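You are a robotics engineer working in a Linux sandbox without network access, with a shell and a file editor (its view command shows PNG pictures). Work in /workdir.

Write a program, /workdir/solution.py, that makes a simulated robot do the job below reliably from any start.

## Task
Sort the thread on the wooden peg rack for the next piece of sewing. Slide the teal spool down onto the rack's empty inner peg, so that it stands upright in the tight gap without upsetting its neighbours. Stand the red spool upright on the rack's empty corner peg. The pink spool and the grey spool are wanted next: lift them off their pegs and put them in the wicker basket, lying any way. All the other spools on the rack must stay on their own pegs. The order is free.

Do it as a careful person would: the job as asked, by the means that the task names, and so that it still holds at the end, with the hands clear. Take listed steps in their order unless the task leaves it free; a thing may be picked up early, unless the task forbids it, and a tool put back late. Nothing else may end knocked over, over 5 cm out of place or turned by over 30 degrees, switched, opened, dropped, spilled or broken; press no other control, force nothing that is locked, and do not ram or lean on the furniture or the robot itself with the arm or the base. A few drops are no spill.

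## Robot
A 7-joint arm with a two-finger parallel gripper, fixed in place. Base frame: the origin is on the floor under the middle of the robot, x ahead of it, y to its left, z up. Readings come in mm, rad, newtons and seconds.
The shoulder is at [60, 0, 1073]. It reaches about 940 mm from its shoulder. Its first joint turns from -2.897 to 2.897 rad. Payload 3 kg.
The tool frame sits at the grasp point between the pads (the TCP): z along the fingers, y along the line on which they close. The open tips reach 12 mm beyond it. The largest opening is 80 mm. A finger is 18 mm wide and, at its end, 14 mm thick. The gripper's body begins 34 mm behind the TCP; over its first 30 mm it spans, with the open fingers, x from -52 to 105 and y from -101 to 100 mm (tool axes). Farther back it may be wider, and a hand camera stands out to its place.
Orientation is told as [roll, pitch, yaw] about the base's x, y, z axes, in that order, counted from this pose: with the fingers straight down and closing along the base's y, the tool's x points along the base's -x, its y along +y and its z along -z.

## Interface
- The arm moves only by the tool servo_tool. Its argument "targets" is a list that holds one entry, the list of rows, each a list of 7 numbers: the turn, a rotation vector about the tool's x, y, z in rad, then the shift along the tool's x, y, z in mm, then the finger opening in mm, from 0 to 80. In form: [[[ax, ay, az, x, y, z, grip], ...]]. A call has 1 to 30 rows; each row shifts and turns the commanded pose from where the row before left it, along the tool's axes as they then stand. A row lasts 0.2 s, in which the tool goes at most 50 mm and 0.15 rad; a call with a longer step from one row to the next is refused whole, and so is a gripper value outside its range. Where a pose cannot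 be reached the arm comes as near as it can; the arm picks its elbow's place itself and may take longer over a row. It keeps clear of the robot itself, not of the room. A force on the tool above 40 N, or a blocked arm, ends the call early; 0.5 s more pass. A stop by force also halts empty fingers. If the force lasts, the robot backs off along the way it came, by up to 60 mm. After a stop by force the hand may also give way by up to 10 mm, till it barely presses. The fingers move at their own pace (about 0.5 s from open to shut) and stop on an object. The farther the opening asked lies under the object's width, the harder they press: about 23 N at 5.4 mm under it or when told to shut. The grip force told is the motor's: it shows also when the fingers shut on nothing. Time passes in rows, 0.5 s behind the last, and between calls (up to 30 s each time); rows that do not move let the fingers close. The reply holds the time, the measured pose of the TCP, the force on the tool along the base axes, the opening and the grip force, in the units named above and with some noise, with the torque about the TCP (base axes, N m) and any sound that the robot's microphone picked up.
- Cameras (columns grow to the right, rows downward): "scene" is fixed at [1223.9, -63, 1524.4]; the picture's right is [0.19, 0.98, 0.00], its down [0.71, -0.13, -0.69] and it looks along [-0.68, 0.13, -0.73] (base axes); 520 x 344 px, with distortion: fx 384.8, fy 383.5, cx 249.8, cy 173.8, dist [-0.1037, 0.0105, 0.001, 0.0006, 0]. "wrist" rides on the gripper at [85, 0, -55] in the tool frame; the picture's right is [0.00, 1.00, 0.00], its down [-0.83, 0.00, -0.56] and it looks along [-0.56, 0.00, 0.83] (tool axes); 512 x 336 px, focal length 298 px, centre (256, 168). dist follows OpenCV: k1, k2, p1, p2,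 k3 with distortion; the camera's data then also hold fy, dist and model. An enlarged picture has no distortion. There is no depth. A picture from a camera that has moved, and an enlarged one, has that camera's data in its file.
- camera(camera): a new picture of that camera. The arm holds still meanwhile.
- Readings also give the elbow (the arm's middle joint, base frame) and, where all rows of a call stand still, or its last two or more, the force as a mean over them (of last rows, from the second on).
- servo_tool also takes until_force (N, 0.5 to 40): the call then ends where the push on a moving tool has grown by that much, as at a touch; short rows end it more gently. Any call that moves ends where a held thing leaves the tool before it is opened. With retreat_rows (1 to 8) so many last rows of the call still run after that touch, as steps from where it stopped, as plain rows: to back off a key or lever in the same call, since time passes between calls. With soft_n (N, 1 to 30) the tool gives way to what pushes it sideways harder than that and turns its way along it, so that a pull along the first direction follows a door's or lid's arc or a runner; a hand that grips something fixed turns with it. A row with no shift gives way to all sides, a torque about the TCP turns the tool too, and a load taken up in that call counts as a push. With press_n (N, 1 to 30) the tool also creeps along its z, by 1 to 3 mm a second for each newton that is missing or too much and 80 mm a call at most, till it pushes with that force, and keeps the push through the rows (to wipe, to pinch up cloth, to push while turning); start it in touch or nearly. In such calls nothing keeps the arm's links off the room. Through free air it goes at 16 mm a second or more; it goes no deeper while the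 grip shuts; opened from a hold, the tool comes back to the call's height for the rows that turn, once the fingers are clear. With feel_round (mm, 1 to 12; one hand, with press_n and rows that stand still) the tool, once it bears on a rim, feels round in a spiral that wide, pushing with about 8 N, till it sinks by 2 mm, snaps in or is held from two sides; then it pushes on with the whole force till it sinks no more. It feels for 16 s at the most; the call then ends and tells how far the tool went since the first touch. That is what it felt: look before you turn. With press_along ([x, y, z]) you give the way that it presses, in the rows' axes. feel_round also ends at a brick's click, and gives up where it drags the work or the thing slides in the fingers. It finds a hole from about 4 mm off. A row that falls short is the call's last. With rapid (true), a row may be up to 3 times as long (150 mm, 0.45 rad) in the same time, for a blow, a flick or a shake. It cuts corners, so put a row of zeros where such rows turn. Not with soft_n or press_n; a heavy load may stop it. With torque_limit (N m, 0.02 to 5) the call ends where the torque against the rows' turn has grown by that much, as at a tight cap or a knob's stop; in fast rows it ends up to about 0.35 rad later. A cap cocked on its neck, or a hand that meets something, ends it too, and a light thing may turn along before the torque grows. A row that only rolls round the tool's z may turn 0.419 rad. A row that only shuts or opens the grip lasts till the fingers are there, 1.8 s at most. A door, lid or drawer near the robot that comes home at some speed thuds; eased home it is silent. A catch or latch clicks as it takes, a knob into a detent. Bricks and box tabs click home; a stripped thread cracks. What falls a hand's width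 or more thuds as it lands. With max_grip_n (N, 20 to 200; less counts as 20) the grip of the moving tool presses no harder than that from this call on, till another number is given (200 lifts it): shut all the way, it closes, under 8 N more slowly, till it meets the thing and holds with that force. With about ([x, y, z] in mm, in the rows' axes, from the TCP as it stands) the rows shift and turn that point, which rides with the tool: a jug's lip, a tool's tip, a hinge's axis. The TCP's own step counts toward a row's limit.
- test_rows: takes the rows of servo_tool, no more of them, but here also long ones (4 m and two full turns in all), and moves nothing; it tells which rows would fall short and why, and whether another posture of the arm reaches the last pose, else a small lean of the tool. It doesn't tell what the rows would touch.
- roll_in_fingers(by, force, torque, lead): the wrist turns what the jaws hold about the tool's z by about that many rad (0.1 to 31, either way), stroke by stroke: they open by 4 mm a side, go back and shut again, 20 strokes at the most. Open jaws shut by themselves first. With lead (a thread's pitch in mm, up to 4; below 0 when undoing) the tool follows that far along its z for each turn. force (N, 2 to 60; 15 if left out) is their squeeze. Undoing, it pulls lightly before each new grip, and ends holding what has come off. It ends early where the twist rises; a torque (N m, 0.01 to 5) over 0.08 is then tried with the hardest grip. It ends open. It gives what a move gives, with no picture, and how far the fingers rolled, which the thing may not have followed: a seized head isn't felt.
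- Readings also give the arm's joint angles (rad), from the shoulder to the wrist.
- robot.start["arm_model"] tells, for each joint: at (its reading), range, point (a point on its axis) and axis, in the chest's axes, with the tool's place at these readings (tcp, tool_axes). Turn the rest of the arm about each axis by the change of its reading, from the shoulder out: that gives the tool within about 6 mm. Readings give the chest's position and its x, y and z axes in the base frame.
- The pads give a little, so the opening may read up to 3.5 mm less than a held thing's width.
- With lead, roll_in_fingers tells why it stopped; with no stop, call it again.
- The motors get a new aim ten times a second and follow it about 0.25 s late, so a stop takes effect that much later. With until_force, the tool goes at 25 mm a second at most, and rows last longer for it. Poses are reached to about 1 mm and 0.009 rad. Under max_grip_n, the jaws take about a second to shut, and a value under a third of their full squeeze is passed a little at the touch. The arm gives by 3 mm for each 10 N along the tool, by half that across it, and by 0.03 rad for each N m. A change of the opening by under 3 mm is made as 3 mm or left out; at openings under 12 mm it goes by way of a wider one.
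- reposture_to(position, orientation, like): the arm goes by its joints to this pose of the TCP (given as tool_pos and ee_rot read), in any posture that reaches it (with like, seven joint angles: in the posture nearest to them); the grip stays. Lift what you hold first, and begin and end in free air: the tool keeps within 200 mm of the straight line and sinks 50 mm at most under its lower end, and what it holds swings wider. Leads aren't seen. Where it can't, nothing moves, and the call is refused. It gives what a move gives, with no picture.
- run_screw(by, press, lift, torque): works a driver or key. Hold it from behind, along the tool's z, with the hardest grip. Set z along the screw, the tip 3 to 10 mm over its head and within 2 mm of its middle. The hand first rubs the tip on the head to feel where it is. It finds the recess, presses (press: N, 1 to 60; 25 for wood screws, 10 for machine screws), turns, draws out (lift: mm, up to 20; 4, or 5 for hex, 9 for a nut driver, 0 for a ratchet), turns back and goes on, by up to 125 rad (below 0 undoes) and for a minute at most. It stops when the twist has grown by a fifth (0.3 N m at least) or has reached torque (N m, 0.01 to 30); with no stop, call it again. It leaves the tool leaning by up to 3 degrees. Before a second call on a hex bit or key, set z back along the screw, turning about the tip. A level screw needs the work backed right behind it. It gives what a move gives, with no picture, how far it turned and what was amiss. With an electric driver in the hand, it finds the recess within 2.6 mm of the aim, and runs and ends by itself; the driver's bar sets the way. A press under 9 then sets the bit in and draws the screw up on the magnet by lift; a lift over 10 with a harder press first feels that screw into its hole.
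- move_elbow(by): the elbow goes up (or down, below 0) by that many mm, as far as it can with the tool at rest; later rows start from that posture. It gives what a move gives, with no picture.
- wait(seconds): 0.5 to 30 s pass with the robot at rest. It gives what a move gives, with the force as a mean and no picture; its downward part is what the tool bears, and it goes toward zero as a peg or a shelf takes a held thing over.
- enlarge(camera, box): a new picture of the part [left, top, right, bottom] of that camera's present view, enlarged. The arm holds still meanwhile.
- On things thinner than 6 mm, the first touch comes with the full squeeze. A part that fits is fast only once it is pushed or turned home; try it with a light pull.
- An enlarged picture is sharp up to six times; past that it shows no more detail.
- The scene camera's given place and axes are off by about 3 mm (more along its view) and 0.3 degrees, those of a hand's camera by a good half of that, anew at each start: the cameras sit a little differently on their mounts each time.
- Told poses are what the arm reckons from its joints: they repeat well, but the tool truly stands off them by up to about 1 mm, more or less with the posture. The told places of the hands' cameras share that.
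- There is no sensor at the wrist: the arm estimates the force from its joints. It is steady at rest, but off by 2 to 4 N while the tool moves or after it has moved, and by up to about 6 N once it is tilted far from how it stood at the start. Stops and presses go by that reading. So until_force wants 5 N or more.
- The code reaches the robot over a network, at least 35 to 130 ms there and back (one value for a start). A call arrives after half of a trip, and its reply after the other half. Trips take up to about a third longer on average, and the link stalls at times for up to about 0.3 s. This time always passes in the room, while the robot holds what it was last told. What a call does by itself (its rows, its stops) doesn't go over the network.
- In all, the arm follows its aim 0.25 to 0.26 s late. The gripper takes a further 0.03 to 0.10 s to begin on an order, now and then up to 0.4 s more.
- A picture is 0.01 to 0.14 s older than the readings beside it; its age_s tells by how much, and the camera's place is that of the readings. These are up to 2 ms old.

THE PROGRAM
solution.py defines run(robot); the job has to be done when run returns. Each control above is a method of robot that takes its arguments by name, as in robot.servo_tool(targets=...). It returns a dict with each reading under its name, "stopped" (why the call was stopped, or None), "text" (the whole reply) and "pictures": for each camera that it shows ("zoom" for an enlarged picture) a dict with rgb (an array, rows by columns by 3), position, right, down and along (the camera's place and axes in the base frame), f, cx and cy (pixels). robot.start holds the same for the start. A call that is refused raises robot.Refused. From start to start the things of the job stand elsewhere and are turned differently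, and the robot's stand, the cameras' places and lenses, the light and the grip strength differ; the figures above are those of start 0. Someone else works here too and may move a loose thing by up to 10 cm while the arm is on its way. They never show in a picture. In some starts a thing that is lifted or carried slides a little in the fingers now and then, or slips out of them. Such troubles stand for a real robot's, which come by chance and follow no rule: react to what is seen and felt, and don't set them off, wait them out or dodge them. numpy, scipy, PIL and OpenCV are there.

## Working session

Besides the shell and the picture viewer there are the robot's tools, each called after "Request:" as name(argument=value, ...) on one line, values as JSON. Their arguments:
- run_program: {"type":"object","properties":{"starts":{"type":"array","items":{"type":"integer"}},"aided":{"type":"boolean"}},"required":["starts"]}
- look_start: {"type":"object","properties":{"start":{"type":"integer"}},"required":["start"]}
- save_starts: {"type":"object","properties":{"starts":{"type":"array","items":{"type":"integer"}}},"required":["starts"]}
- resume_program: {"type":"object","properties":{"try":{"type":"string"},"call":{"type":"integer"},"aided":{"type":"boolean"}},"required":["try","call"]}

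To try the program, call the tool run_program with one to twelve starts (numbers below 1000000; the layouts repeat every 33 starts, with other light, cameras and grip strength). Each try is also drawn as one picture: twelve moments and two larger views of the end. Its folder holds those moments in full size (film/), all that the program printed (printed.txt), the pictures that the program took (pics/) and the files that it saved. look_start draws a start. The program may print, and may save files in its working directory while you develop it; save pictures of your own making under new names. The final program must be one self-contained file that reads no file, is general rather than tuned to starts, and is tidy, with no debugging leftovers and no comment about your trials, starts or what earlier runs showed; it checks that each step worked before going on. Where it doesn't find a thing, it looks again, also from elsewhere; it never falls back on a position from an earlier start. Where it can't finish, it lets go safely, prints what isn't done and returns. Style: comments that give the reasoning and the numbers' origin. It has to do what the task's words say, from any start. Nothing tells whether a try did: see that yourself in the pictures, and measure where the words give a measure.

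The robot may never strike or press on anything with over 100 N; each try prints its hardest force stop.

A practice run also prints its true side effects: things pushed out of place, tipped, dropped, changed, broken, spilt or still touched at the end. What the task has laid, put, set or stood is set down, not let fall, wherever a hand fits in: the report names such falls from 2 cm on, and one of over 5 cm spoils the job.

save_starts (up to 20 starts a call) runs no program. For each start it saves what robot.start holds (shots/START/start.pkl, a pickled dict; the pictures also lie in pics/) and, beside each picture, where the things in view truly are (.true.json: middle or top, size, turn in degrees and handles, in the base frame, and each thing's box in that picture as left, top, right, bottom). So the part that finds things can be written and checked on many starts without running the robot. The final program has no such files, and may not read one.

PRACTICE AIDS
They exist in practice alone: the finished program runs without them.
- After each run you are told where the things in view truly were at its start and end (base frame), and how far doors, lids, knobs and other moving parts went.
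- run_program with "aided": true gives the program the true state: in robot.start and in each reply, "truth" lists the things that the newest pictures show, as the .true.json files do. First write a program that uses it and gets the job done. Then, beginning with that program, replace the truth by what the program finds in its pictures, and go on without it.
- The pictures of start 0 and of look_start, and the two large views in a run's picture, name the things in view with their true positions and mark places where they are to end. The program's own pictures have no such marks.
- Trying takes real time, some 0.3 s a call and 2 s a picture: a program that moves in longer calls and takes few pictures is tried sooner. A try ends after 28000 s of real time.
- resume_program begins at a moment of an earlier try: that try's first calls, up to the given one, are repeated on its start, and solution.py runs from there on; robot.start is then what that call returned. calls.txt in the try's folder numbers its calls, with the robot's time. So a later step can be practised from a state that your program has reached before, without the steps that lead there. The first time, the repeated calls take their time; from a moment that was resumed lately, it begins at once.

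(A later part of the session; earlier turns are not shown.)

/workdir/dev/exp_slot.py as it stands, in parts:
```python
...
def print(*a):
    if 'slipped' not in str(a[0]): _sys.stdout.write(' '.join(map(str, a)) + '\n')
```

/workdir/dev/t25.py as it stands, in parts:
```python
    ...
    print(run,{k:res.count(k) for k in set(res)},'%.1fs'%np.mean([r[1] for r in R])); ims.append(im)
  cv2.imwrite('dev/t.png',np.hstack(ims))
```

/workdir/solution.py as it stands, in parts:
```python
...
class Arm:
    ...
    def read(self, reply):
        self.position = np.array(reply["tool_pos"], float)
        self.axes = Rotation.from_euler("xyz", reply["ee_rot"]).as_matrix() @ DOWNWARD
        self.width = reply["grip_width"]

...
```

Request:
run_program(starts=[111,112,113,114,115,116,117,118,119,120,121])

```text
start 111: the program ran to its end; ended at 231 s after 154 calls; force stops 0; side effects: none; picture: runs/030_start111/film.png
truly, at the start (base frame, mm): thread spool middle [458.0, 410.0, 774.0], turned 56.0 degrees; front free rack peg top [430.0, 567.0, 764.0], turned 0.0 degrees; thread spool middle [374.0, 493.0, 774.0], turned 141.0 degrees; back free rack peg top [310.0, 613.0, 764.0], turned 0.0 degrees; thread spool middle [310.0, 567.0, 788.0], turned -120.0 degrees; sewing basket middle [63.0, 505.0, 800.0], turned -178.0 degrees; thread spool middle [510.0, 567.0, 788.0], turned 80.0 degrees; thread spool middle [390.0, 567.0, 788.0], turned -40.0 degrees; thread spool middle [470.0, 567.0, 788.0], turned 40.0 degrees
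truly, at the end (base frame, mm): thread spool middle [430.0, 567.0, 788.0], turned 8.0 degrees; front free rack peg top [431.0, 567.0, 764.0], turned 0.0 degrees; thread spool middle [310.0, 613.0, 788.0], turned -78.0 degrees; back free rack peg top [310.0, 612.0, 764.0], turned 0.0 degrees; thread spool middle [57.0, 455.0, 782.0], turned 115.0 degrees; sewing basket middle [63.0, 505.0, 800.0], turned -178.0 degrees; thread spool middle [94.0, 552.0, 782.0], turned -148.0 degrees; thread spool middle [390.0, 567.0, 788.0], turned -40.0 degrees; thread spool middle [470.0, 567.0, 788.0], turned 40.0 degrees; thread spool middle [113.0, 495.0, 782.0], turned 92.0 degrees; thread spool middle [42.0, 519.0, 782.0], turned 139.0 degrees; tailors chalk middle [134.0, 708.0, 753.0], turned 25.0 degrees; thread spool middle [350.0, 567.0, 788.0], turned -80.0 degrees; thread spool middle [350.0, 613.0, 788.0], turned 40.0 degrees; stubby screwdriver middle [-160.0, 688.0, 766.0], turned 172.0 degrees; thread spool middle [390.0, 613.0, 788.0], turned 80.0 degrees
truly, parts that move: speed pedal turns from 0 (shut) to 8 (open) degrees: -0 at the start, -0 to -0 on the way, -0 at the end
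All four spools are in their places.

start 112: the program ran to its end; ended at 274 s after 202 calls; force stops 0; side effects: none; picture: runs/030_start112/film.png
truly, at the start (base frame, mm): thread spool middle [644.0, 409.0, 774.0], turned -117.0 degrees; front free rack peg top [480.0, 567.0, 764.0], turned 0.0 degrees; thread spool middle [553.0, 402.0, 774.0], turned -103.0 degrees; back free rack peg top [360.0, 613.0, 764.0], turned 0.0 degrees; thread spool middle [360.0, 567.0, 788.0], turned -120.0 degrees; sewing basket middle [70.0, 530.0, 800.0], turned 0.0 degrees; thread spool middle [560.0, 567.0, 788.0], turned 80.0 degrees; thread spool middle [440.0, 567.0, 788.0], turned -40.0 degrees; thread spool middle [520.0, 567.0, 788.0], turned 40.0 degrees
truly, at the end (base frame, mm): thread spool middle [479.0, 568.0, 788.0], turned 167.0 degrees; front free rack peg top [480.0, 567.0, 764.0], turned 0.0 degrees; thread spool middle [360.0, 613.0, 788.0], turned -54.0 degrees; back free rack peg top [360.0, 613.0, 764.0], turned 0.0 degrees; thread spool middle [44.0, 481.0, 782.0], turned -69.0 degrees; sewing basket middle [70.0, 530.0, 800.0], turned 0.0 degrees; thread spool middle [73.0, 579.0, 782.0], turned 27.0 degrees; thread spool middle [440.0, 567.0, 788.0], turned -40.0 degrees; thread spool middle [520.0, 567.0, 788.0], turned 40.0 degrees; thread spool middle [90.0, 515.0, 782.0], turned -43.0 degrees; thread spool middle [20.0, 542.0, 782.0], turned -90.0 degrees; tailors chalk middle [184.0, 708.0, 753.0], turned 25.0 degrees; stubby screwdriver middle [-110.0, 688.0, 766.0], turned 172.0 degrees; lint brush middle [-106.0, 740.0, 753.0], turned 14.0 degrees; bobbin middle [112.0, 831.0, 760.0], turned 155.0 degrees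; empty bobbin middle [74.0, 834.0, 760.0], turned 124.0 degrees
truly, parts that move: speed pedal turns from 0 (shut) to 8 (open) degrees: -0 at the start, -0 to -0 on the way, -0 at the end
the teal spool slipped out of the fingers
the pink spool slipped out of the fingers
the grey spool slipped out of the fingers
All four spools are in their places.

start 113: the program ran to its end; ended at 224 s after 158 calls; force stops 0; side effects: none; picture: runs/030_start113/film.png
truly, at the start (base frame, mm): thread spool middle [537.0, 86.0, 774.0], turned -111.0 degrees; front free rack peg top [670.0, 132.0, 764.0], turned -45.0 degrees; thread spool middle [642.0, 68.0, 774.0], turned -171.0 degrees; back free rack peg top [617.0, 250.0, 764.0], turned -45.0 degrees; thread spool middle [585.0, 217.0, 788.0], turned -165.0 degrees; sewing basket middle [354.0, 396.0, 800.0], turned -45.0 degrees; thread spool middle [726.0, 76.0, 788.0], turned 35.0 degrees; thread spool middle [641.0, 161.0, 788.0], turned -85.0 degrees; thread spool middle [698.0, 104.0, 788.0], turned -5.0 degrees; thread spool middle [357.0, 371.0, 782.0], turned -88.0 degrees; thread spool middle [327.0, 440.0, 782.0], turned -135.0 degrees
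truly, at the end (base frame, mm): thread spool middle [670.0, 132.0, 788.0], turned -162.0 degrees; front free rack peg top [669.0, 132.0, 764.0], turned -45.0 degrees; thread spool middle [617.0, 249.0, 788.0], turned -110.0 degrees; back free rack peg top [617.0, 249.0, 764.0], turned -45.0 degrees; thread spool middle [394.0, 422.0, 782.0], turned 66.0 degrees; sewing basket middle [354.0, 396.0, 800.0], turned -45.0 degrees; thread spool middle [299.0, 383.0, 782.0], turned -17.0 degrees; thread spool middle [641.0, 160.0, 788.0], turned -85.0 degrees; thread spool middle [698.0, 104.0, 788.0], turned -5.0 degrees; thread spool middle [327.0, 440.0, 782.0], turned -135.0 degrees; thread spool middle [357.0, 371.0, 782.0], turned -88.0 degrees; stubby screwdriver middle [338.0, 635.0, 766.0], turned 127.0 degrees; tailors chalk middle [560.0, 442.0, 753.0], turned -20.0 degrees; lint brush middle [377.0, 669.0, 753.0], turned -31.0 degrees; empty bobbin middle [571.0, 608.0, 760.0], turned 79.0 degrees; empty bobbin middle [546.0, 637.0, 760.0], turned 48.0 degrees
truly, parts that move: speed pedal turns from 0 (shut) to 8 (open) degrees: -0 at the start, -0 to -0 on the way, -0 at the end
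All four spools are in their places.

start 114: the program ran to its end; ended at 214 s after 160 calls; force stops 0; side effects: none; picture: runs/030_start114/film.png
truly, at the start (base frame, mm): thread spool middle [611.0, 488.0, 774.0], turned 87.0 degrees; front free rack peg top [430.0, 617.0, 764.0], turned 0.0 degrees; thread spool middle [458.0, 557.0, 774.0], turned 35.0 degrees; back free rack peg top [310.0, 663.0, 764.0], turned 0.0 degrees; thread spool middle [310.0, 617.0, 788.0], turned -120.0 degrees; sewing basket middle [81.0, 531.0, 800.0], turned -171.0 degrees; thread spool middle [510.0, 617.0, 788.0], turned 80.0 degrees; thread spool middle [390.0, 617.0, 788.0], turned -40.0 degrees; thread spool middle [470.0, 617.0, 788.0], turned 40.0 degrees; thread spool middle [350.0, 617.0, 788.0], turned -80.0 degrees; thread spool middle [132.0, 527.0, 782.0], turned 99.0 degrees
truly, at the end (base frame, mm): thread spool middle [431.0, 618.0, 788.0], turned -143.0 degrees; front free rack peg top [430.0, 617.0, 764.0], turned 0.0 degrees; thread spool middle [311.0, 664.0, 788.0], turned 166.0 degrees; back free rack peg top [310.0, 663.0, 764.0], turned 0.0 degrees; thread spool middle [78.0, 484.0, 782.0], turned 121.0 degrees; sewing basket middle [81.0, 531.0, 800.0], turned -171.0 degrees; thread spool middle [109.0, 560.0, 782.0], turned 38.0 degrees; thread spool middle [390.0, 617.0, 788.0], turned -40.0 degrees; thread spool middle [470.0, 617.0, 788.0], turned 40.0 degrees; thread spool middle [132.0, 527.0, 782.0], turned 99.0 degrees; thread spool middle [59.0, 543.0, 782.0], turned 146.0 degrees; tailors chalk middle [134.0, 758.0, 753.0], turned 25.0 degrees; thread spool middle [350.0, 617.0, 788.0], turned -80.0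 degrees; thread spool middle [350.0, 663.0, 788.0], turned 40.0 degrees; thread spool middle [390.0, 663.0, 788.0], turned 80.0 degrees; thread rack middle [410.0, 640.0, 776.0], turned 0.0 degrees
All four spools are in their places.

start 115: the program ran to its end; ended at 219 s after 158 calls; force stops 0; side effects: none; picture: runs/030_start115/film.png
truly, at the start (base frame, mm): thread spool middle [669.0, 467.0, 774.0], turned -168.0 degrees; front free rack peg top [430.0, 567.0, 764.0], turned 0.0 degrees; thread spool middle [435.0, 501.0, 774.0], turned -110.0 degrees; back free rack peg top [310.0, 613.0, 764.0], turned 0.0 degrees; thread spool middle [310.0, 567.0, 788.0], turned -120.0 degrees; sewing basket middle [76.0, 560.0, 800.0], turned -176.0 degrees; thread spool middle [510.0, 567.0, 788.0], turned 80.0 degrees; thread spool middle [390.0, 567.0, 788.0], turned -40.0 degrees; thread spool middle [470.0, 567.0, 788.0], turned 40.0 degrees
truly, at the end (base frame, mm): thread spool middle [431.0, 568.0, 788.0], turned -127.0 degrees; front free rack peg top [430.0, 567.0, 764.0], turned 0.0 degrees; thread spool middle [310.0, 613.0, 788.0], turned 20.0 degrees; back free rack peg top [310.0, 613.0, 764.0], turned 0.0 degrees; thread spool middle [71.0, 513.0, 782.0], turned 123.0 degrees; sewing basket middle [76.0, 560.0, 800.0], turned -176.0 degrees; thread spool middle [105.0, 588.0, 782.0], turned 34.0 degrees; thread spool middle [390.0, 567.0, 788.0], turned -40.0 degrees; thread spool middle [470.0, 567.0, 788.0], turned 40.0 degrees; thread spool middle [127.0, 551.0, 782.0], turned 94.0 degrees; thread spool middle [55.0, 574.0, 782.0], turned 141.0 degrees; tailors chalk middle [134.0, 708.0, 753.0], turned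 25.0 degrees; thread spool middle [350.0, 567.0, 788.0], turned -80.0 degrees; thread spool middle [350.0, 613.0, 788.0], turned 40.0 degrees; speed pedal middle [280.0, 779.0, 779.0], turned to -0.0 degrees (shut 0.0, open 8.0); bobbin middle [62.0, 831.0, 760.0], turned 155.0 degrees
truly, parts that move: speed pedal turns from 0 (shut) to 8 (open) degrees: -0 at the start, -0 to -0 on the way, -0 at the end
All four spools are in their places.

start 116: the program ran to its end; ended at 245 s after 166 calls; force stops 0; side effects: none; picture: runs/030_start116/film.png
truly, at the start (base frame, mm): thread spool middle [655.0, 500.0, 774.0], turned 38.0 degrees; thread spool middle [355.0, 673.0, 774.0], turned 140.0 degrees; back free rack peg top [310.0, 613.0, 764.0], turned 0.0 degrees; thread spool middle [310.0, 567.0, 788.0], turned -120.0 degrees; sewing basket middle [62.0, 523.0, 800.0], turned 175.0 degrees; thread spool middle [510.0, 567.0, 788.0], turned 80.0 degrees; thread spool middle [390.0, 567.0, 788.0], turned -40.0 degrees; thread spool middle [470.0, 567.0, 788.0], turned 40.0 degrees; thread spool middle [111.0, 507.0, 782.0], turned 85.0 degrees; thread spool middle [43.0, 540.0, 782.0], turned 132.0 degrees; thread spool middle [350.0, 567.0, 788.0], turned -80.0 degrees; tailors chalk middle [134.0, 708.0, 753.0], turned 25.0 degrees; thread spool middle [350.0, 613.0, 788.0], turned 40.0 degrees; thread spool middle [390.0, 613.0, 788.0], turned 80.0 degrees
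truly, at the end (base frame, mm): thread spool middle [430.0, 567.0, 788.0], turned 60.0 degrees; thread spool middle [310.0, 614.0, 788.0], turned -89.0 degrees; back free rack peg top [310.0, 613.0, 764.0], turned 0.0 degrees; thread spool middle [47.0, 475.0, 782.0], turned 106.0 degrees; sewing basket middle [62.0, 523.0, 800.0], turned 175.0 degrees; thread spool middle [94.0, 567.0, 782.0], turned -55.0 degrees; thread spool middle [390.0, 567.0, 788.0], turned -40.0 degrees; thread spool middle [470.0, 567.0, 788.0], turned 40.0 degrees; thread spool middle [111.0, 507.0, 782.0], turned 85.0 degrees; thread spool middle [43.0, 540.0, 782.0], turned 132.0 degrees; tailors chalk middle [134.0, 708.0, 753.0], turned 25.0 degrees; thread spool middle [350.0, 567.0, 788.0], turned -80.0 degrees; thread spool middle [350.0, 613.0, 788.0], turned 40.0 degrees; stubby screwdriver middle [-160.0, 688.0, 766.0], turned 172.0 degrees; bobbin middle [62.0, 831.0, 760.0], turned 155.0 degrees; speed pedal middle [280.0, 779.0, 779.0], turned to -0.0 degrees (shut 0.0, open 8.0)
truly, parts that move: speed pedal turns from 0 (shut) to 8 (open) degrees: -0 at the start, -0 to -0 on the way, -0 at the end
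All four spools are in their places.

start 117: the program ran to its end; ended at 270 s after 203 calls; force stops 0; side effects: none; picture: runs/030_start117/film.png
truly, at the start (base frame, mm): thread spool middle [683.0, 465.0, 774.0], turned 70.0 degrees; front free rack peg top [430.0, 517.0, 764.0], turned 0.0 degrees; thread spool middle [431.0, 401.0, 774.0], turned -27.0 degrees; back free rack peg top [310.0, 563.0, 764.0], turned 0.0 degrees; thread spool middle [310.0, 517.0, 788.0], turned -120.0 degrees; sewing basket middle [62.0, 457.0, 800.0], turned 175.0 degrees; thread spool middle [510.0, 517.0, 788.0], turned 80.0 degrees; thread spool middle [390.0, 517.0, 788.0], turned -40.0 degrees; thread spool middle [470.0, 517.0, 788.0], turned 40.0 degrees
truly, at the end (base frame, mm): thread spool middle [430.0, 518.0, 788.0], turned 18.0 degrees; front free rack peg top [429.0, 518.0, 764.0], turned 0.0 degrees; thread spool middle [310.0, 564.0, 788.0], turned 114.0 degrees; back free rack peg top [309.0, 564.0, 764.0], turned 0.0 degrees; thread spool middle [47.0, 409.0, 782.0], turned 107.0 degrees; sewing basket middle [62.0, 457.0, 800.0], turned 175.0 degrees; thread spool middle [96.0, 501.0, 782.0], turned -28.0 degrees; thread spool middle [390.0, 518.0, 788.0], turned -40.0 degrees; thread spool middle [470.0, 518.0, 788.0], turned 40.0 degrees; thread spool middle [111.0, 440.0, 782.0], turned 85.0 degrees; thread spool middle [44.0, 474.0, 782.0], turned 132.0 degrees; tailors chalk middle [134.0, 658.0, 753.0], turned 25.0 degrees; thread spool middle [350.0, 518.0, 788.0], turned -80.0 degrees; thread spool middle [350.0, 564.0, 788.0], turned 40.0 degrees; stubby screwdriver middle [-160.0, 638.0, 766.0], turned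 172.0 degrees; thread spool middle [390.0, 564.0, 788.0], turned 80.0 degrees
the red spool slipped out of the fingers
the grey spool slipped out of the fingers
All four spools are in their places.

start 118: the program ran to its end; ended at 298 s after 204 calls; force stops 0; side effects: none; picture: runs/030_start118/film.png
truly, at the start (base frame, mm): thread spool middle [619.0, 62.0, 774.0], turned 162.0 degrees; front free rack peg top [740.0, 132.0, 764.0], turned -45.0 degrees; thread spool middle [602.0, 297.0, 774.0], turned 180.0 degrees; back free rack peg top [688.0, 250.0, 764.0], turned -45.0 degrees; thread spool middle [655.0, 217.0, 788.0], turned -165.0 degrees; sewing basket middle [253.0, 516.0, 800.0], turned 149.0 degrees; thread spool middle [797.0, 76.0, 788.0], turned 35.0 degrees; thread spool middle [712.0, 161.0, 788.0], turned -85.0 degrees; thread spool middle [769.0, 104.0, 788.0], turned -5.0 degrees; thread spool middle [290.0, 480.0, 782.0], turned 59.0 degrees; thread spool middle [244.0, 539.0, 782.0], turned 106.0 degrees; stubby screwdriver middle [409.0, 635.0, 766.0], turned 127.0 degrees
truly, at the end (base frame, mm): thread spool middle [740.0, 132.0, 788.0], turned 108.0 degrees; front free rack peg top [740.0, 133.0, 764.0], turned -45.0 degrees; thread spool middle [687.0, 250.0, 788.0], turned -160.0 degrees; back free rack peg top [687.0, 250.0, 764.0], turned -45.0 degrees; thread spool middle [220.0, 482.0, 782.0], turned -174.0 degrees; sewing basket middle [253.0, 516.0, 800.0], turned 149.0 degrees; thread spool middle [303.0, 545.0, 782.0], turned -53.0 degrees; thread spool middle [712.0, 161.0, 788.0], turned -85.0 degrees; thread spool middle [769.0, 104.0, 788.0], turned -5.0 degrees; thread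 spool middle [244.0, 539.0, 782.0], turned 106.0 degrees; thread spool middle [290.0, 480.0, 782.0], turned 59.0 degrees; stubby screwdriver middle [409.0, 635.0, 766.0], turned 127.0 degrees; lint brush middle [448.0, 669.0, 753.0], turned -31.0 degrees; accessory tray middle [509.0, 742.0, 756.0], turned -42.0 degrees; zigzag foot middle [472.0, 777.0, 756.0], turned -36.0 degrees; zipper foot middle [498.0, 755.0, 756.0], turned -51.0 degrees
truly, parts that move: speed pedal turns from 0 (shut) to 8 (open) degrees: -0 at the start, -0 to -0 on the way, -0 at the end
the grey spool slipped out of the fingers
the grey spool slipped out of the fingers
All four spools are in their places.

start 119: the program ran to its end; ended at 298 s after 224 calls; force stops 0; side effects: none; picture: runs/030_start119/film.png
truly, at the start (base frame, mm): thread spool middle [667.0, -17.0, 774.0], turned -15.0 degrees; front free rack peg top [705.0, 97.0, 764.0], turned -45.0 degrees; thread spool middle [693.0, -58.0, 774.0], turned -14.0 degrees; back free rack peg top [653.0, 215.0, 764.0], turned -45.0 degrees; thread spool middle [620.0, 182.0, 788.0], turned -165.0 degrees; sewing basket middle [312.0, 409.0, 800.0], turned 138.0 degrees; thread spool middle [762.0, 41.0, 788.0], turned 35.0 degrees; thread spool middle [677.0, 125.0, 788.0], turned -85.0 degrees; thread spool middle [733.0, 69.0, 788.0], turned -5.0 degrees; thread spool middle [342.0, 366.0, 782.0], turned 48.0 degrees; thread spool middle [308.0, 433.0, 782.0], turned 95.0 degrees; thread spool middle [648.0, 154.0, 788.0], turned -125.0 degrees; thread spool middle [681.0, 186.0, 788.0], turned -5.0 degrees; tailors chalk middle [595.0, 406.0, 753.0], turned -20.0 degrees; thread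 spool middle [709.0, 158.0, 788.0], turned 35.0 degrees
truly, at the end (base frame, mm): thread spool middle [705.0, 96.0, 788.0], turned -69.0 degrees; front free rack peg top [705.0, 95.0, 764.0], turned -45.0 degrees; thread spool middle [653.0, 213.0, 788.0], turned 36.0 degrees; thread spool middle [274.0, 383.0, 782.0], turned -111.0 degrees; sewing basket middle [312.0, 409.0, 800.0], turned 138.0 degrees; thread spool middle [376.0, 407.0, 782.0], turned -67.0 degrees; thread spool middle [676.0, 124.0, 788.0], turned -85.0 degrees; thread spool middle [733.0, 68.0, 788.0], turned -5.0 degrees; thread spool middle [342.0, 366.0, 782.0], turned 48.0 degrees; thread spool middle [308.0, 433.0, 782.0], turned 95.0 degrees; stubby screwdriver middle [373.0, 600.0, 766.0], turned 127.0 degrees; tailors chalk middle [595.0, 406.0, 753.0], turned -20.0 degrees; lint brush middle [413.0, 634.0, 753.0], turned -31.0 degrees; empty bobbin middle [581.0, 602.0, 760.0], turned 48.0 degrees; empty bobbin middle [606.0, 573.0, 760.0], turned 79.0 degrees; bobbin middle [631.0, 544.0, 760.0], turned 110.0 degrees
truly, parts that move: speed pedal turns from 0 (shut) to 8 (open) degrees: -0 at the start, -0 to -0 on the way, -0 at the end
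the teal spool slipped out of the fingers
the pink spool slipped out of the fingers
the pink spool slipped out of the fingers
the grey spool slipped out of the fingers
the grey spool slipped out of the fingers
All four spools are in their places.

start 120: the program ran to its end; ended at 224 s after 155 calls; force stops 0; side effects: none; picture: runs/030_start120/film.png
truly, at the start (base frame, mm): thread spool middle [469.0, 481.0, 774.0], turned 79.0 degrees; front free rack peg top [430.0, 567.0, 764.0], turned 0.0 degrees; thread spool middle [244.0, 673.0, 774.0], turned -16.0 degrees; back free rack peg top [310.0, 613.0, 764.0], turned 0.0 degrees; thread spool middle [310.0, 567.0, 788.0], turned -120.0 degrees; sewing basket middle [20.0, 530.0, 800.0], turned 0.0 degrees; thread spool middle [510.0, 567.0, 788.0], turned 80.0 degrees; thread spool middle [390.0, 567.0, 788.0], turned -40.0 degrees; thread spool middle [470.0, 567.0, 788.0], turned 40.0 degrees; thread spool middle [40.0, 515.0, 782.0], turned -43.0 degrees; thread spool middle [-30.0, 542.0, 782.0], turned -90.0 degrees
truly, at the end (base frame, mm): thread spool middle [431.0, 567.0, 788.0], turned 29.0 degrees; front free rack peg top [431.0, 566.0, 764.0], turned 0.0 degrees; thread spool middle [311.0, 611.0, 788.0], turned 43.0 degrees; back free rack peg top [311.0, 611.0, 764.0], turned 0.0 degrees; thread spool middle [29.0, 576.0, 782.0], turned 111.0 degrees; sewing basket middle [20.0, 530.0, 800.0], turned 0.0 degrees; thread spool middle [-11.0, 480.0, 782.0], turned 129.0 degrees; thread spool middle [391.0, 566.0, 788.0], turned -40.0 degrees; thread spool middle [471.0, 566.0, 788.0], turned 40.0 degrees; thread spool middle [-30.0, 542.0, 782.0],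 turned -90.0 degrees; thread spool middle [40.0, 515.0, 782.0], turned -43.0 degrees; stubby screwdriver middle [-160.0, 688.0, 766.0], turned 172.0 degrees; tailors chalk middle [134.0, 708.0, 753.0], turned 25.0 degrees; lint brush middle [-156.0, 740.0, 753.0], turned 14.0 degrees; empty bobbin middle [24.0, 834.0, 760.0], turned 124.0 degrees; empty bobbin middle [-14.0, 837.0, 760.0], turned 93.0 degrees
truly, parts that move: speed pedal turns from 0 (shut) to 8 (open) degrees: -0 at the start, -0 to -0 on the way, -0 at the end
All four spools are in their places.

start 121: the program ran to its end; ended at 231 s after 158 calls; force stops 0; side effects: none; picture: runs/030_start121/film.png
truly, at the start (base frame, mm): thread spool middle [788.0, -76.0, 774.0], turned 118.0 degrees; front free rack peg top [740.0, 132.0, 764.0], turned -45.0 degrees; thread spool middle [634.0, 25.0, 774.0], turned -106.0 degrees; back free rack peg top [688.0, 250.0, 764.0], turned -45.0 degrees; thread spool middle [655.0, 217.0, 788.0], turned -165.0 degrees; sewing basket middle [389.0, 417.0, 800.0], turned -36.0 degrees; thread spool middle [797.0, 76.0, 788.0], turned 35.0 degrees; thread spool middle [712.0, 161.0, 788.0], turned -85.0 degrees; thread spool middle [769.0, 104.0, 788.0], turned -5.0 degrees; thread spool middle [396.0, 393.0, 782.0], turned -79.0 degrees; thread spool middle [356.0, 456.0, 782.0], turned -126.0 degrees; stubby screwdriver middle [409.0, 635.0, 766.0], turned 127.0 degrees
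truly, at the end (base frame, mm): thread spool middle [741.0, 133.0, 788.0], turned 67.0 degrees; front free rack peg top [741.0, 134.0, 764.0], turned -44.0 degrees; thread spool middle [688.0, 250.0, 788.0], turned -61.0 degrees; back free rack peg top [688.0, 251.0, 764.0], turned -44.0 degrees; thread spool middle [335.0, 396.0, 782.0], turned -104.0 degrees; sewing basket middle [389.0, 417.0, 800.0], turned -36.0 degrees; thread spool middle [424.0, 451.0, 782.0], turned -91.0 degrees; thread spool middle [712.0, 161.0, 788.0], turned -85.0 degrees; thread spool middle [770.0, 107.0, 788.0], turned -4.0 degrees; thread spool middle [396.0, 393.0, 782.0], turned -79.0 degrees; thread spool middle [356.0, 456.0, 782.0], turned -126.0 degrees; stubby screwdriver middle [409.0, 635.0, 766.0], turned 127.0 degrees; tailors chalk middle [630.0, 442.0, 753.0], turned -20.0 degrees; lint brush middle [448.0, 669.0, 753.0], turned -31.0 degrees; empty bobbin middle [617.0, 637.0, 760.0], turned 48.0 degrees; empty bobbin middle [642.0, 608.0, 760.0], turned 79.0 degrees
truly, parts that move: speed pedal turns from 0 (shut) to 8 (open) degrees: -0 at the start, -0 to -0 on the way, -0 at the end
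All four spools are in their places.
```

Request:
run_program(starts=[122,123,124,125,126,127,128,129,130,131,132])

```text
start 122: the program ran to its end; ended at 221 s after 157 calls; force stops 0; side effects: none; picture: runs/031_start122/film.png
truly, at the start (base frame, mm): thread spool middle [670.0, 524.0, 774.0], turned -95.0 degrees; front free rack peg top [480.0, 517.0, 764.0], turned 0.0 degrees; thread spool middle [283.0, 457.0, 774.0], turned -117.0 degrees; back free rack peg top [360.0, 563.0, 764.0], turned 0.0 degrees; thread spool middle [360.0, 517.0, 788.0], turned -120.0 degrees; sewing basket middle [70.0, 480.0, 800.0], turned 0.0 degrees; thread spool middle [560.0, 517.0, 788.0], turned 80.0 degrees; thread spool middle [440.0, 517.0, 788.0], turned -40.0 degrees; thread spool middle [520.0, 517.0, 788.0], turned 40.0 degrees; thread spool middle [90.0, 465.0, 782.0], turned -43.0 degrees; thread spool middle [20.0, 492.0, 782.0], turned -90.0 degrees; thread spool middle [400.0, 517.0, 788.0], turned -80.0 degrees; tailors chalk middle [184.0, 658.0, 753.0], turned 25.0 degrees; thread spool middle [400.0, 563.0, 788.0], turned 40.0 degrees; thread spool middle [440.0, 563.0, 788.0], turned 80.0 degrees; thread spool middle [480.0, 563.0, 788.0], turned 120.0 degrees
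truly, at the end (base frame, mm): thread spool middle [481.0, 516.0, 788.0], turned -84.0 degrees; front free rack peg top [480.0, 517.0, 764.0], turned 0.0 degrees; thread spool middle [360.0, 563.0, 788.0], turned -155.0 degrees; thread spool middle [79.0, 532.0, 782.0], turned 11.0 degrees; sewing basket middle [70.0, 480.0, 800.0], turned 0.0 degrees; thread spool middle [39.0, 434.0, 782.0], turned 130.0 degrees; thread spool middle [440.0, 517.0, 788.0], turned -40.0 degrees; thread spool middle [520.0, 517.0, 788.0], turned 40.0 degrees; thread spool middle [20.0, 492.0, 782.0], turned -90.0 degrees; thread spool middle [90.0, 465.0, 782.0], turned -43.0 degrees; stubby screwdriver middle [-110.0, 638.0, 766.0], turned 172.0 degrees; tailors chalk middle [184.0, 658.0, 753.0], turned 25.0 degrees; lint brush middle [-106.0, 690.0, 753.0], turned 14.0 degrees; empty bobbin middle [74.0, 784.0, 760.0], turned 124.0 degrees; empty bobbin middle [36.0, 787.0, 760.0], turned 93.0 degrees; bobbin middle [112.0, 781.0, 760.0], turned 155.0 degrees
truly, parts that move: length dial turns from 0 (shut) to 220 (open) degrees: 110 at the start, 110 to 110 on the way, 110 at the end; speed pedal turns from 0 (shut) to 8 (open) degrees: -0 at the start, -0 to -0 on the way, -0 at the end
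All four spools are in their places.

start 123: the program ran to its end; ended at 210 s after 158 calls; force stops 0; side effects: none; picture: runs/031_start123/film.png
truly, at the start (base frame, mm): thread spool middle [649.0, 462.0, 774.0], turned -115.0 degrees; front free rack peg top [480.0, 567.0, 764.0], turned 0.0 degrees; thread spool middle [393.0, 502.0, 774.0], turned 31.0 degrees; back free rack peg top [360.0, 613.0, 764.0], turned 0.0 degrees; thread spool middle [360.0, 567.0, 788.0], turned -120.0 degrees; sewing basket middle [100.0, 530.0, 800.0], turned 178.0 degrees; thread spool middle [560.0, 567.0, 788.0], turned 80.0 degrees; thread spool middle [440.0, 567.0, 788.0], turned -40.0 degrees; thread spool middle [520.0, 567.0, 788.0], turned 40.0 degrees; thread spool middle [150.0, 517.0, 782.0], turned 88.0 degrees; thread spool middle [80.0, 546.0, 782.0], turned 135.0 degrees; tailors chalk middle [184.0, 708.0, 753.0], turned 25.0 degrees; stubby screwdriver middle [-110.0, 688.0, 766.0], turned 172.0 degrees; thread spool middle [400.0, 567.0, 788.0], turned -80.0 degrees; thread spool middle [400.0, 613.0, 788.0], turned 40.0 degrees
truly, at the end (base frame, mm): thread spool middle [480.0, 567.0, 788.0], turned -162.0 degrees; front free rack peg top [480.0, 567.0, 764.0], turned 0.0 degrees; thread spool middle [360.0, 614.0, 788.0], turned 80.0 degrees; back free rack peg top [360.0, 613.0, 764.0], turned 0.0 degrees; thread spool middle [90.0, 483.0, 782.0], turned -155.0 degrees; sewing basket middle [100.0, 530.0, 800.0], turned 178.0 degrees; thread spool middle [121.0, 580.0, 782.0], turned -159.0 degrees; thread spool middle [440.0, 567.0, 788.0], turned -40.0 degrees; thread spool middle [520.0, 567.0, 788.0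], turned 40.0 degrees; thread spool middle [80.0, 546.0, 782.0], turned 135.0 degrees; thread spool middle [150.0, 517.0, 782.0], turned 88.0 degrees; tailors chalk middle [184.0, 708.0, 753.0], turned 25.0 degrees; stubby screwdriver middle [-110.0, 688.0, 766.0], turned 172.0 degrees; thread spool middle [400.0, 567.0, 788.0], turned -80.0 degrees; thread spool middle [400.0, 613.0, 788.0], turned 40.0 degrees; bobbin middle [112.0, 831.0, 760.0], turned 155.0 degrees
truly, parts that move: speed pedal turns from 0 (shut) to 8 (open) degrees: -0 at the start, -0 to -0 on the way, -0 at the end
the pink spool slipped out of the fingers
All four spools are in their places.

start 124: the program ran to its end; ended at 229 s after 156 calls; force stops 0; side effects: none; picture: runs/031_start124/film.png
truly, at the start (base frame, mm): thread spool middle [572.0, 390.0, 774.0], turned -36.0 degrees; front free rack peg top [480.0, 517.0, 764.0], turned 0.0 degrees; thread spool middle [300.0, 616.0, 774.0], turned 23.0 degrees; back free rack peg top [360.0, 563.0, 764.0], turned 0.0 degrees; thread spool middle [360.0, 517.0, 788.0], turned -120.0 degrees; sewing basket middle [70.0, 480.0, 800.0], turned 0.0 degrees; thread spool middle [560.0, 517.0, 788.0], turned 80.0 degrees; thread spool middle [440.0, 517.0, 788.0], turned -40.0 degrees; thread spool middle [520.0, 517.0, 788.0], turned 40.0 degrees; thread spool middle [400.0, 517.0, 788.0], turned -80.0 degrees; thread spool middle [400.0, 563.0, 788.0], turned 40.0 degrees; thread spool middle [440.0, 563.0, 788.0], turned 80.0 degrees; thread spool middle [480.0, 563.0, 788.0], turned 120.0 degrees; thread rack middle [460.0, 540.0, 776.0], turned 0.0 degrees
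truly, at the end (base frame, mm): thread spool middle [480.0, 517.0, 788.0], turned -85.0 degrees; front free rack peg top [480.0, 517.0, 764.0], turned 0.0 degrees; thread spool middle [360.0, 564.0, 788.0], turned -7.0 degrees; back free rack peg top [360.0, 563.0, 764.0], turned 0.0 degrees; thread spool middle [38.0, 436.0, 782.0], turned -69.0 degrees; sewing basket middle [70.0, 480.0, 800.0], turned 0.0 degrees; thread spool middle [69.0, 530.0, 782.0], turned -153.0 degrees; thread spool middle [440.0, 517.0, 788.0], turned -40.0 degrees; thread spool middle [520.0, 517.0, 788.0], turned 40.0 degrees; thread spool middle [20.0, 492.0, 782.0], turned -90.0 degrees; thread spool middle [90.0, 465.0, 782.0], turned -43.0 degrees; tailors chalk middle [184.0, 658.0, 753.0], turned 25.0 degrees; stubby screwdriver middle [-110.0, 638.0, 766.0], turned 172.0 degrees; lint brush middle [-106.0, 690.0, 753.0], turned 14.0 degrees; empty bobbin middle [74.0, 784.0, 760.0], turned 124.0 degrees; bobbin middle [112.0, 781.0, 760.0], turned 155.0 degrees
truly, parts that move: speed pedal turns from 0 (shut) to 8 (open) degrees: -0 at the start, -0 to -0 on the way, -0 at the end
All four spools are in their places.

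start 125: the program ran to its end; ended at 263 s after 164 calls; force stops 0; side effects: none; picture: runs/031_start125/film.png
truly, at the start (base frame, mm): thread spool middle [867.0, -41.0, 774.0], turned 68.0 degrees; front free rack peg top [740.0, 62.0, 764.0], turned -45.0 degrees; thread spool middle [721.0, -42.0, 774.0], turned -161.0 degrees; back free rack peg top [688.0, 179.0, 764.0], turned -45.0 degrees; thread spool middle [655.0, 147.0, 788.0], turned -165.0 degrees; sewing basket middle [321.0, 362.0, 800.0], turned 132.0 degrees; thread spool middle [797.0, 5.0, 788.0], turned 35.0 degrees; thread spool middle [712.0, 90.0, 788.0], turned -85.0 degrees; thread spool middle [769.0, 34.0, 788.0], turned -5.0 degrees; thread spool middle [346.0, 317.0, 782.0], turned 42.0 degrees; thread spool middle [319.0, 387.0, 782.0], turned 89.0 degrees; tailors chalk middle [630.0, 371.0, 753.0], turned -20.0 degrees; stubby screwdriver middle [408.0, 564.0, 766.0], turned 127.0 degrees; thread spool middle [684.0, 118.0, 788.0], turned -125.0 degrees
truly, at the end (base frame, mm): thread spool middle [741.0, 61.0, 788.0], turned 88.0 degrees; front free rack peg top [741.0, 61.0, 764.0], turned -45.0 degrees; thread spool middle [689.0, 178.0, 788.0], turned -109.0 degrees; back free rack peg top [688.0, 179.0, 764.0], turned -45.0 degrees; thread spool middle [272.0, 343.0, 782.0], turned -117.0 degrees; sewing basket middle [321.0, 362.0, 800.0], turned 132.0 degrees; thread spool middle [377.0, 372.0, 782.0], turned -98.0 degrees; thread spool middle [712.0, 89.0, 788.0], turned -85.0 degrees; thread spool middle [769.0, 33.0, 788.0], turned -5.0 degrees; thread spool middle [346.0, 317.0, 782.0], turned 42.0 degrees; thread spool middle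 [319.0, 387.0, 782.0], turned 89.0 degrees; stubby screwdriver middle [408.0, 564.0, 766.0], turned 127.0 degrees; lint brush middle [448.0, 598.0, 753.0], turned -31.0 degrees; tailors chalk middle [630.0, 371.0, 753.0], turned -20.0 degrees; empty bobbin middle [617.0, 566.0, 760.0], turned 48.0 degrees; empty bobbin middle [642.0, 538.0, 760.0], turned 79.0 degrees
All four spools are in their places.

start 126: the program ran to its end; ended at 271 s after 182 calls; force stops 0; side effects: none; picture: runs/031_start126/film.png
truly, at the start (base frame, mm): thread spool middle [471.0, 492.0, 774.0], turned -82.0 degrees; front free rack peg top [430.0, 567.0, 764.0], turned 0.0 degrees; thread spool middle [401.0, 446.0, 774.0], turned -105.0 degrees; back free rack peg top [310.0, 613.0, 764.0], turned 0.0 degrees; thread spool middle [310.0, 567.0, 788.0], turned -120.0 degrees; sewing basket middle [20.0, 530.0, 800.0], turned 0.0 degrees; thread spool middle [510.0, 567.0, 788.0], turned 80.0 degrees; thread spool middle [390.0, 567.0, 788.0], turned -40.0 degrees; thread spool middle [470.0, 567.0, 788.0], turned 40.0 degrees
truly, at the end (base frame, mm): thread spool middle [431.0, 567.0, 788.0], turned -132.0 degrees; front free rack peg top [430.0, 567.0, 764.0], turned 0.0 degrees; thread spool middle [310.0, 613.0, 788.0], turned -62.0 degrees; back free rack peg top [310.0, 613.0, 764.0], turned 0.0 degrees; thread spool middle [29.0, 578.0, 782.0], turned -158.0 degrees; sewing basket middle [20.0, 530.0, 800.0], turned 0.0 degrees; thread spool middle [-10.0, 484.0, 782.0], turned 15.0 degrees; thread spool middle [390.0, 567.0, 788.0], turned -40.0 degrees; thread spool middle [470.0, 567.0, 788.0], turned 40.0 degrees; thread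 spool middle [-30.0, 542.0, 782.0], turned -90.0 degrees; thread spool middle [40.0, 515.0, 782.0], turned -43.0 degrees; stubby screwdriver middle [-160.0, 688.0, 766.0], turned 172.0 degrees; tailors chalk middle [134.0, 708.0, 753.0], turned 25.0 degrees; lint brush middle [-156.0, 740.0, 753.0], turned 14.0 degrees; empty bobbin middle [24.0, 834.0, 760.0], turned 124.0 degrees; empty bobbin middle [-14.0, 837.0, 760.0], turned 93.0 degrees
the pink spool slipped out of the fingers
All four spools are in their places.

start 127: the program ran to its end; ended at 245 s after 178 calls; force stops 0; side effects: none; picture: runs/031_start127/film.png
truly, at the start (base frame, mm): thread spool middle [730.0, -68.0, 774.0], turned 10.0 degrees; front free rack peg top [740.0, 132.0, 764.0], turned -45.0 degrees; thread spool middle [593.0, 172.0, 774.0], turned -99.0 degrees; back free rack peg top [688.0, 250.0, 764.0], turned -45.0 degrees; thread spool middle [655.0, 217.0, 788.0], turned -165.0 degrees; sewing basket middle [369.0, 413.0, 800.0], turned 145.0 degrees; thread spool middle [797.0, 76.0, 788.0], turned 35.0 degrees; thread spool middle [712.0, 161.0, 788.0], turned -85.0 degrees; thread spool middle [769.0, 104.0, 788.0], turned -5.0 degrees; thread spool middle [361.0, 437.0, 782.0], turned 102.0 degrees; thread spool middle [403.0, 374.0, 782.0], turned 55.0 degrees; stubby screwdriver middle [409.0, 635.0, 766.0], turned 127.0 degrees; lint brush middle [448.0, 669.0, 753.0], turned -31.0 degrees
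truly, at the end (base frame, mm): thread spool middle [741.0, 132.0, 788.0], turned -22.0 degrees; front free rack peg top [740.0, 132.0, 764.0], turned -45.0 degrees; thread spool middle [688.0, 249.0, 788.0], turned -20.0 degrees; back free rack peg top [688.0, 249.0, 764.0], turned -45.0 degrees; thread spool middle [337.0, 378.0, 782.0], turned 165.0 degrees; sewing basket middle [369.0, 413.0, 800.0], turned 145.0 degrees; thread spool middle [407.0, 415.0, 782.0], turned 68.0 degrees; thread spool middle [712.0, 160.0, 788.0], turned -85.0 degrees; thread spool middle [769.0, 103.0, 788.0], turned -5.0 degrees; thread spool middle [403.0, 374.0, 782.0], turned 55.0 degrees; thread spool middle [361.0, 437.0, 782.0], turned 102.0 degrees; stubby screwdriver middle [409.0, 635.0, 766.0], turned 127.0 degrees; tailors chalk middle [630.0, 442.0, 753.0], turned -20.0 degrees; lint brush middle [448.0, 669.0, 753.0], turned -31.0 degrees; empty bobbin middle [642.0, 608.0, 760.0], turned 79.0 degrees; empty bobbin middle [617.0, 637.0, 760.0], turned 48.0 degrees
truly, parts that move: speed pedal turns from 0 (shut) to 8 (open) degrees: -0 at the start, -0 to -0 on the way, -0 at the end
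the red spool slipped out of the fingers
the pink spool slipped out of the fingers
All four spools are in their places.

start 128: the program ran to its end; ended at 236 s after 160 calls; force stops 0; side effects: none; picture: runs/031_start128/film.png
truly, at the start (base frame, mm): thread spool middle [824.0, 26.0, 774.0], turned 30.0 degrees; front free rack peg top [670.0, 132.0, 764.0], turned -45.0 degrees; thread spool middle [417.0, 177.0, 774.0], turned -91.0 degrees; back free rack peg top [617.0, 250.0, 764.0], turned -45.0 degrees; thread spool middle [585.0, 217.0, 788.0], turned -165.0 degrees; sewing basket middle [353.0, 396.0, 800.0], turned -45.0 degrees; thread spool middle [726.0, 76.0, 788.0], turned 35.0 degrees; thread spool middle [641.0, 161.0, 788.0], turned -85.0 degrees; thread spool middle [698.0, 104.0, 788.0], turned -5.0 degrees; thread spool middle [327.0, 440.0, 782.0], turned -135.0 degrees; thread spool middle [357.0, 371.0, 782.0], turned -88.0 degrees; stubby screwdriver middle [338.0, 635.0, 766.0], turned 127.0 degrees
truly, at the end (base frame, mm): thread spool middle [670.0, 132.0, 788.0], turned 18.0 degrees; front free rack peg top [670.0, 132.0, 764.0], turned -45.0 degrees; thread spool middle [618.0, 250.0, 788.0], turned -61.0 degrees; thread spool middle [395.0, 421.0, 782.0], turned 65.0 degrees; sewing basket middle [353.0, 396.0, 800.0], turned -45.0 degrees; thread spool middle [296.0, 385.0, 782.0], turned 85.0 degrees; thread spool middle [641.0, 161.0, 788.0], turned -85.0 degrees; thread spool middle [698.0, 104.0, 788.0], turned -5.0 degrees; thread spool middle [327.0, 440.0, 782.0], turned -135.0 degrees; thread spool middle [357.0, 371.0, 782.0], turned -88.0 degrees; stubby screwdriver middle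 [338.0, 635.0, 766.0], turned 127.0 degrees; tailors chalk middle [560.0, 442.0, 753.0], turned -20.0 degrees; lint brush middle [377.0, 669.0, 753.0], turned -31.0 degrees; empty bobbin middle [571.0, 608.0, 760.0], turned 79.0 degrees; empty bobbin middle [546.0, 637.0, 760.0], turned 48.0 degrees; bobbin middle [596.0, 580.0, 760.0], turned 110.0 degrees
truly, parts that move: speed pedal turns from 0 (shut) to 8 (open) degrees: -0 at the start, -0 to -0 on the way, -0 at the end
All four spools are in their places.

start 129: the program ran to its end; ended at 257 s after 179 calls; force stops 0; side effects: none; picture: runs/031_start129/film.png
truly, at the start (base frame, mm): thread spool middle [536.0, 478.0, 774.0], turned 7.0 degrees; front free rack peg top [430.0, 567.0, 764.0], turned 0.0 degrees; thread spool middle [368.0, 474.0, 774.0], turned -175.0 degrees; back free rack peg top [310.0, 613.0, 764.0], turned 0.0 degrees; thread spool middle [310.0, 567.0, 788.0], turned -120.0 degrees; sewing basket middle [81.0, 534.0, 800.0], turned 177.0 degrees; thread spool middle [510.0, 567.0, 788.0], turned 80.0 degrees; thread spool middle [390.0, 567.0, 788.0], turned -40.0 degrees; thread spool middle [470.0, 567.0, 788.0], turned 40.0 degrees
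truly, at the end (base frame, mm): thread spool middle [431.0, 568.0, 788.0], turned -42.0 degrees; front free rack peg top [430.0, 567.0, 764.0], turned 0.0 degrees; thread spool middle [310.0, 614.0, 788.0], turned -45.0 degrees; back free rack peg top [310.0, 613.0, 764.0], turned 0.0 degrees; thread spool middle [70.0, 489.0, 782.0], turned 116.0 degrees; sewing basket middle [81.0, 534.0, 800.0], turned 177.0 degrees; thread spool middle [114.0, 572.0, 782.0], turned -31.0 degrees; thread spool middle [390.0, 567.0, 788.0], turned -40.0 degrees; thread spool middle [470.0, 567.0, 788.0], turned 40.0 degrees; thread spool middle [130.0, 519.0, 782.0], turned 87.0 degrees; thread spool middle [62.0, 550.0, 782.0], turned 134.0 degrees; tailors chalk middle [134.0, 708.0, 753.0], turned 25.0 degrees; thread spool middle [350.0, 567.0, 788.0], turned -80.0 degrees; thread spool middle [350.0, 613.0, 788.0], turned 40.0 degrees; thread spool middle [390.0, 613.0, 788.0], turned 80.0 degrees; speed pedal middle [280.0, 779.0, 779.0], turned to -0.0 degrees (shut 0.0, open 8.0)
truly, parts that move: speed pedal turns from 0 (shut) to 8 (open) degrees: -0 at the start, -0 to -0 on the way, -0 at the end
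the grey spool slipped out of the fingers
All four spools are in their places.

start 130: the program ran to its end; ended at 217 s after 158 calls; force stops 0; side effects: none; picture: runs/031_start130/film.png
truly, at the start (base frame, mm): thread spool middle [583.0, 467.0, 774.0], turned -23.0 degrees; front free rack peg top [430.0, 567.0, 764.0], turned 0.0 degrees; thread spool middle [245.0, 569.0, 774.0], turned 129.0 degrees; thread spool middle [310.0, 567.0, 788.0], turned -120.0 degrees; sewing basket middle [20.0, 530.0, 800.0], turned 0.0 degrees; thread spool middle [510.0, 567.0, 788.0], turned 80.0 degrees; thread spool middle [390.0, 567.0, 788.0], turned -40.0 degrees; thread spool middle [470.0, 567.0, 788.0], turned 40.0 degrees
truly, at the end (base frame, mm): thread spool middle [430.0, 567.0, 788.0], turned -73.0 degrees; front free rack peg top [430.0, 567.0, 764.0], turned 0.0 degrees; thread spool middle [310.0, 613.0, 788.0], turned 89.0 degrees; thread spool middle [31.0, 582.0, 782.0], turned 10.0 degrees; sewing basket middle [20.0, 530.0, 800.0], turned 0.0 degrees; thread spool middle [-10.0, 485.0, 782.0], turned 128.0 degrees; thread spool middle [390.0, 567.0, 788.0], turned -40.0 degrees; thread spool middle [470.0, 567.0, 788.0], turned 40.0 degrees; thread spool middle [-30.0, 542.0, 782.0], turned -90.0 degrees; thread spool middle [40.0, 515.0, 782.0], turned -43.0 degrees; stubby screwdriver middle [-160.0, 688.0, 766.0], turned 172.0 degrees; tailors chalk middle [134.0, 708.0, 753.0], turned 25.0 degrees; lint brush middle [-156.0, 740.0, 753.0], turned 14.0 degrees; empty bobbin middle [24.0, 834.0, 760.0], turned 124.0 degrees; empty bobbin middle [-14.0, 837.0, 760.0], turned 93.0 degrees; bobbin middle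 [62.0, 831.0, 760.0], turned 155.0 degrees
truly, parts that move: speed pedal turns from 0 (shut) to 8 (open) degrees: -0 at the start, -0 to -0 on the way, -0 at the end
All four spools are in their places.

start 131: the program ran to its end; ended at 367 s after 244 calls; force stops 0; side effects: none; picture: runs/031_start131/film.png
truly, at the start (base frame, mm): thread spool middle [761.0, -82.0, 774.0], turned -139.0 degrees; thread spool middle [494.0, 228.0, 774.0], turned 0.0 degrees; back free rack peg top [582.0, 214.0, 764.0], turned -45.0 degrees; thread spool middle [549.0, 182.0, 788.0], turned -165.0 degrees; sewing basket middle [318.0, 361.0, 800.0], turned -45.0 degrees; thread spool middle [691.0, 40.0, 788.0], turned 35.0 degrees; thread spool middle [606.0, 125.0, 788.0], turned -85.0 degrees; thread spool middle [663.0, 69.0, 788.0], turned -5.0 degrees; thread spool middle [291.0, 404.0, 782.0], turned -135.0 degrees; thread spool middle [322.0, 336.0, 782.0], turned -88.0 degrees; stubby screwdriver middle [303.0, 600.0, 766.0], turned 127.0 degrees; lint brush middle [342.0, 633.0, 753.0], turned -31.0 degrees; length dial middle [609.0, 690.0, 993.0], turned to 110.0 degrees (shut 0.0, open 220.0); tailors chalk middle [524.0, 406.0, 753.0], turned -20.0 degrees; empty bobbin middle [511.0, 602.0, 760.0], turned 48.0 degrees; carrying handle middle [538.0, 785.0, 1050.0], turned to 0.0 degrees (shut 0.0, open 90.0)
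truly, at the end (base frame, mm): thread spool middle [633.0, 97.0, 788.0], turned -60.0 degrees; front free rack peg top [633.0, 97.0, 764.0], turned -45.0 degrees; thread spool middle [582.0, 215.0, 788.0], turned -41.0 degrees; thread spool middle [351.0, 392.0, 782.0], turned 67.0 degrees; sewing basket middle [318.0, 361.0, 800.0], turned -45.0 degrees; thread spool middle [265.0, 348.0, 782.0], turned 149.0 degrees; thread spool middle [605.0, 125.0, 788.0], turned -85.0 degrees; thread spool middle [661.0, 69.0, 788.0], turned -5.0 degrees; thread spool middle [291.0, 404.0, 782.0], turned -135.0 degrees; thread spool middle [322.0, 336.0, 782.0], turned -88.0 degrees; stubby screwdriver middle [303.0, 600.0, 766.0], turned 127.0 degrees; tailors chalk middle [524.0, 406.0, 753.0], turned -20.0 degrees; lint brush middle [342.0, 633.0, 753.0], turned -31.0 degrees; empty bobbin middle [536.0, 573.0, 760.0], turned 79.0 degrees; empty bobbin middle [511.0, 602.0, 760.0], turned 48.0 degrees; bobbin middle [561.0, 544.0, 760.0], turned 110.0 degrees
truly, parts that move: length dial turns from 0 (shut) to 220 (open) degrees: 110 at the start, 110 to 110 on the way, 110 at the end; carrying handle turns from 0 (shut) to 90 (open) degrees: 0 at the start, 0 to 0 on the way, 0 at the end; speed pedal turns from 0 (shut) to 8 (open) degrees: -0 at the start, -0 to -0 on the way, -0 at the end
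the grey spool slipped out of the fingers
the grey spool slipped out of the fingers
All four spools are in their places.

start 132: the program ran to its end; ended at 316 s after 217 calls; force stops 0; side effects: none; picture: runs/031_start132/film.png
truly, at the start (base frame, mm): thread spool middle [838.0, -158.0, 774.0], turned -86.0 degrees; front free rack peg top [776.0, 97.0, 764.0], turned -45.0 degrees; thread spool middle [595.0, 182.0, 774.0], turned 101.0 degrees; back free rack peg top [723.0, 214.0, 764.0], turned -45.0 degrees; thread spool middle [691.0, 182.0, 788.0], turned -165.0 degrees; sewing basket middle [354.0, 431.0, 800.0], turned 123.0 degrees; thread spool middle [832.0, 40.0, 788.0], turned 35.0 degrees; thread spool middle [747.0, 125.0, 788.0], turned -85.0 degrees; thread spool middle [804.0, 69.0, 788.0], turned -5.0 degrees
truly, at the end (base frame, mm): thread spool middle [775.0, 96.0, 788.0], turned -85.0 degrees; front free rack peg top [775.0, 97.0, 764.0], turned -45.0 degrees; thread spool middle [723.0, 215.0, 788.0], turned 151.0 degrees; back free rack peg top [723.0, 214.0, 764.0], turned -45.0 degrees; thread spool middle [309.0, 411.0, 782.0], turned 17.0 degrees; sewing basket middle [354.0, 431.0, 800.0], turned 123.0 degrees; thread spool middle [409.0, 427.0, 782.0], turned 150.0 degrees; thread spool middle [746.0, 125.0, 788.0], turned -85.0 degrees; thread spool middle [803.0, 68.0, 788.0], turned -5.0 degrees; thread spool middle [372.0, 382.0, 782.0], turned 33.0 degrees; thread spool middle [356.0, 456.0, 782.0], turned 80.0 degrees; stubby screwdriver middle [444.0, 600.0, 766.0], turned 127.0 degrees; lint brush middle [484.0, 633.0, 753.0], turned -31.0 degrees; tailors chalk middle [666.0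, 406.0, 753.0], turned -20.0 degrees; empty bobbin middle [652.0, 602.0, 760.0], turned 48.0 degrees; straight stitch foot middle [578.0, 670.0, 756.0], turned -56.0 degrees
truly, parts that move: speed pedal turns from 0 (shut) to 8 (open) degrees: -0 at the start, -0 to -0 on the way, -0 at the end
the pink spool slipped out of the fingers
All four spools are in their places.
```

```bash
cd /workdir; python3 - <<'P'
import glob,cv2,numpy as np,filecmp
R=sorted(glob.glob('runs/029_*')+glob.glob('runs/03[01]_*')); ims=[]
P=[open(r+'/printed.txt').read() for r in R]
print(len(R),'runs; with slips',sum('slipped' in p for p in P),'; slips',sum(p.count('slipped') for p in P),'; other lines',{l for p in P for l in p.split('\n') if l and 'slipped' not in l})
print('same file',all(filecmp.cmp(r+'/solution.py','solution.py',False) for r in R))
for r in R:
    w=sorted(glob.glob(r+'/pics/*_wrist.png'))
    a,b=cv2.imread(w[-4])[:250,40:472],cv2.imread(w[-1])[30:280,130:382]
    im=cv2.resize(np.hstack([a,b]),None,fx=0.55,fy=0.55,interpolation=cv2.INTER_AREA); cv2.putText(im,r[-3:],(3,14),0,0.5,(0,255,255),1); ims.append(im)
while len(ims)%4: ims.append(ims[0]*0)
cv2.imwrite('dev/t.png',np.vstack([np.hstack(ims[i:i+4]) for i in range(0,len(ims),4)]))
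P
grep -n "open(\|pickle\|truth\|DEV" solution.py; wc -l solution.py
```

```text
33 runs; with slips 14 ; slips 31 ; other lines {'All four spools are in their places.'}
same file True
1777 solution.py
```

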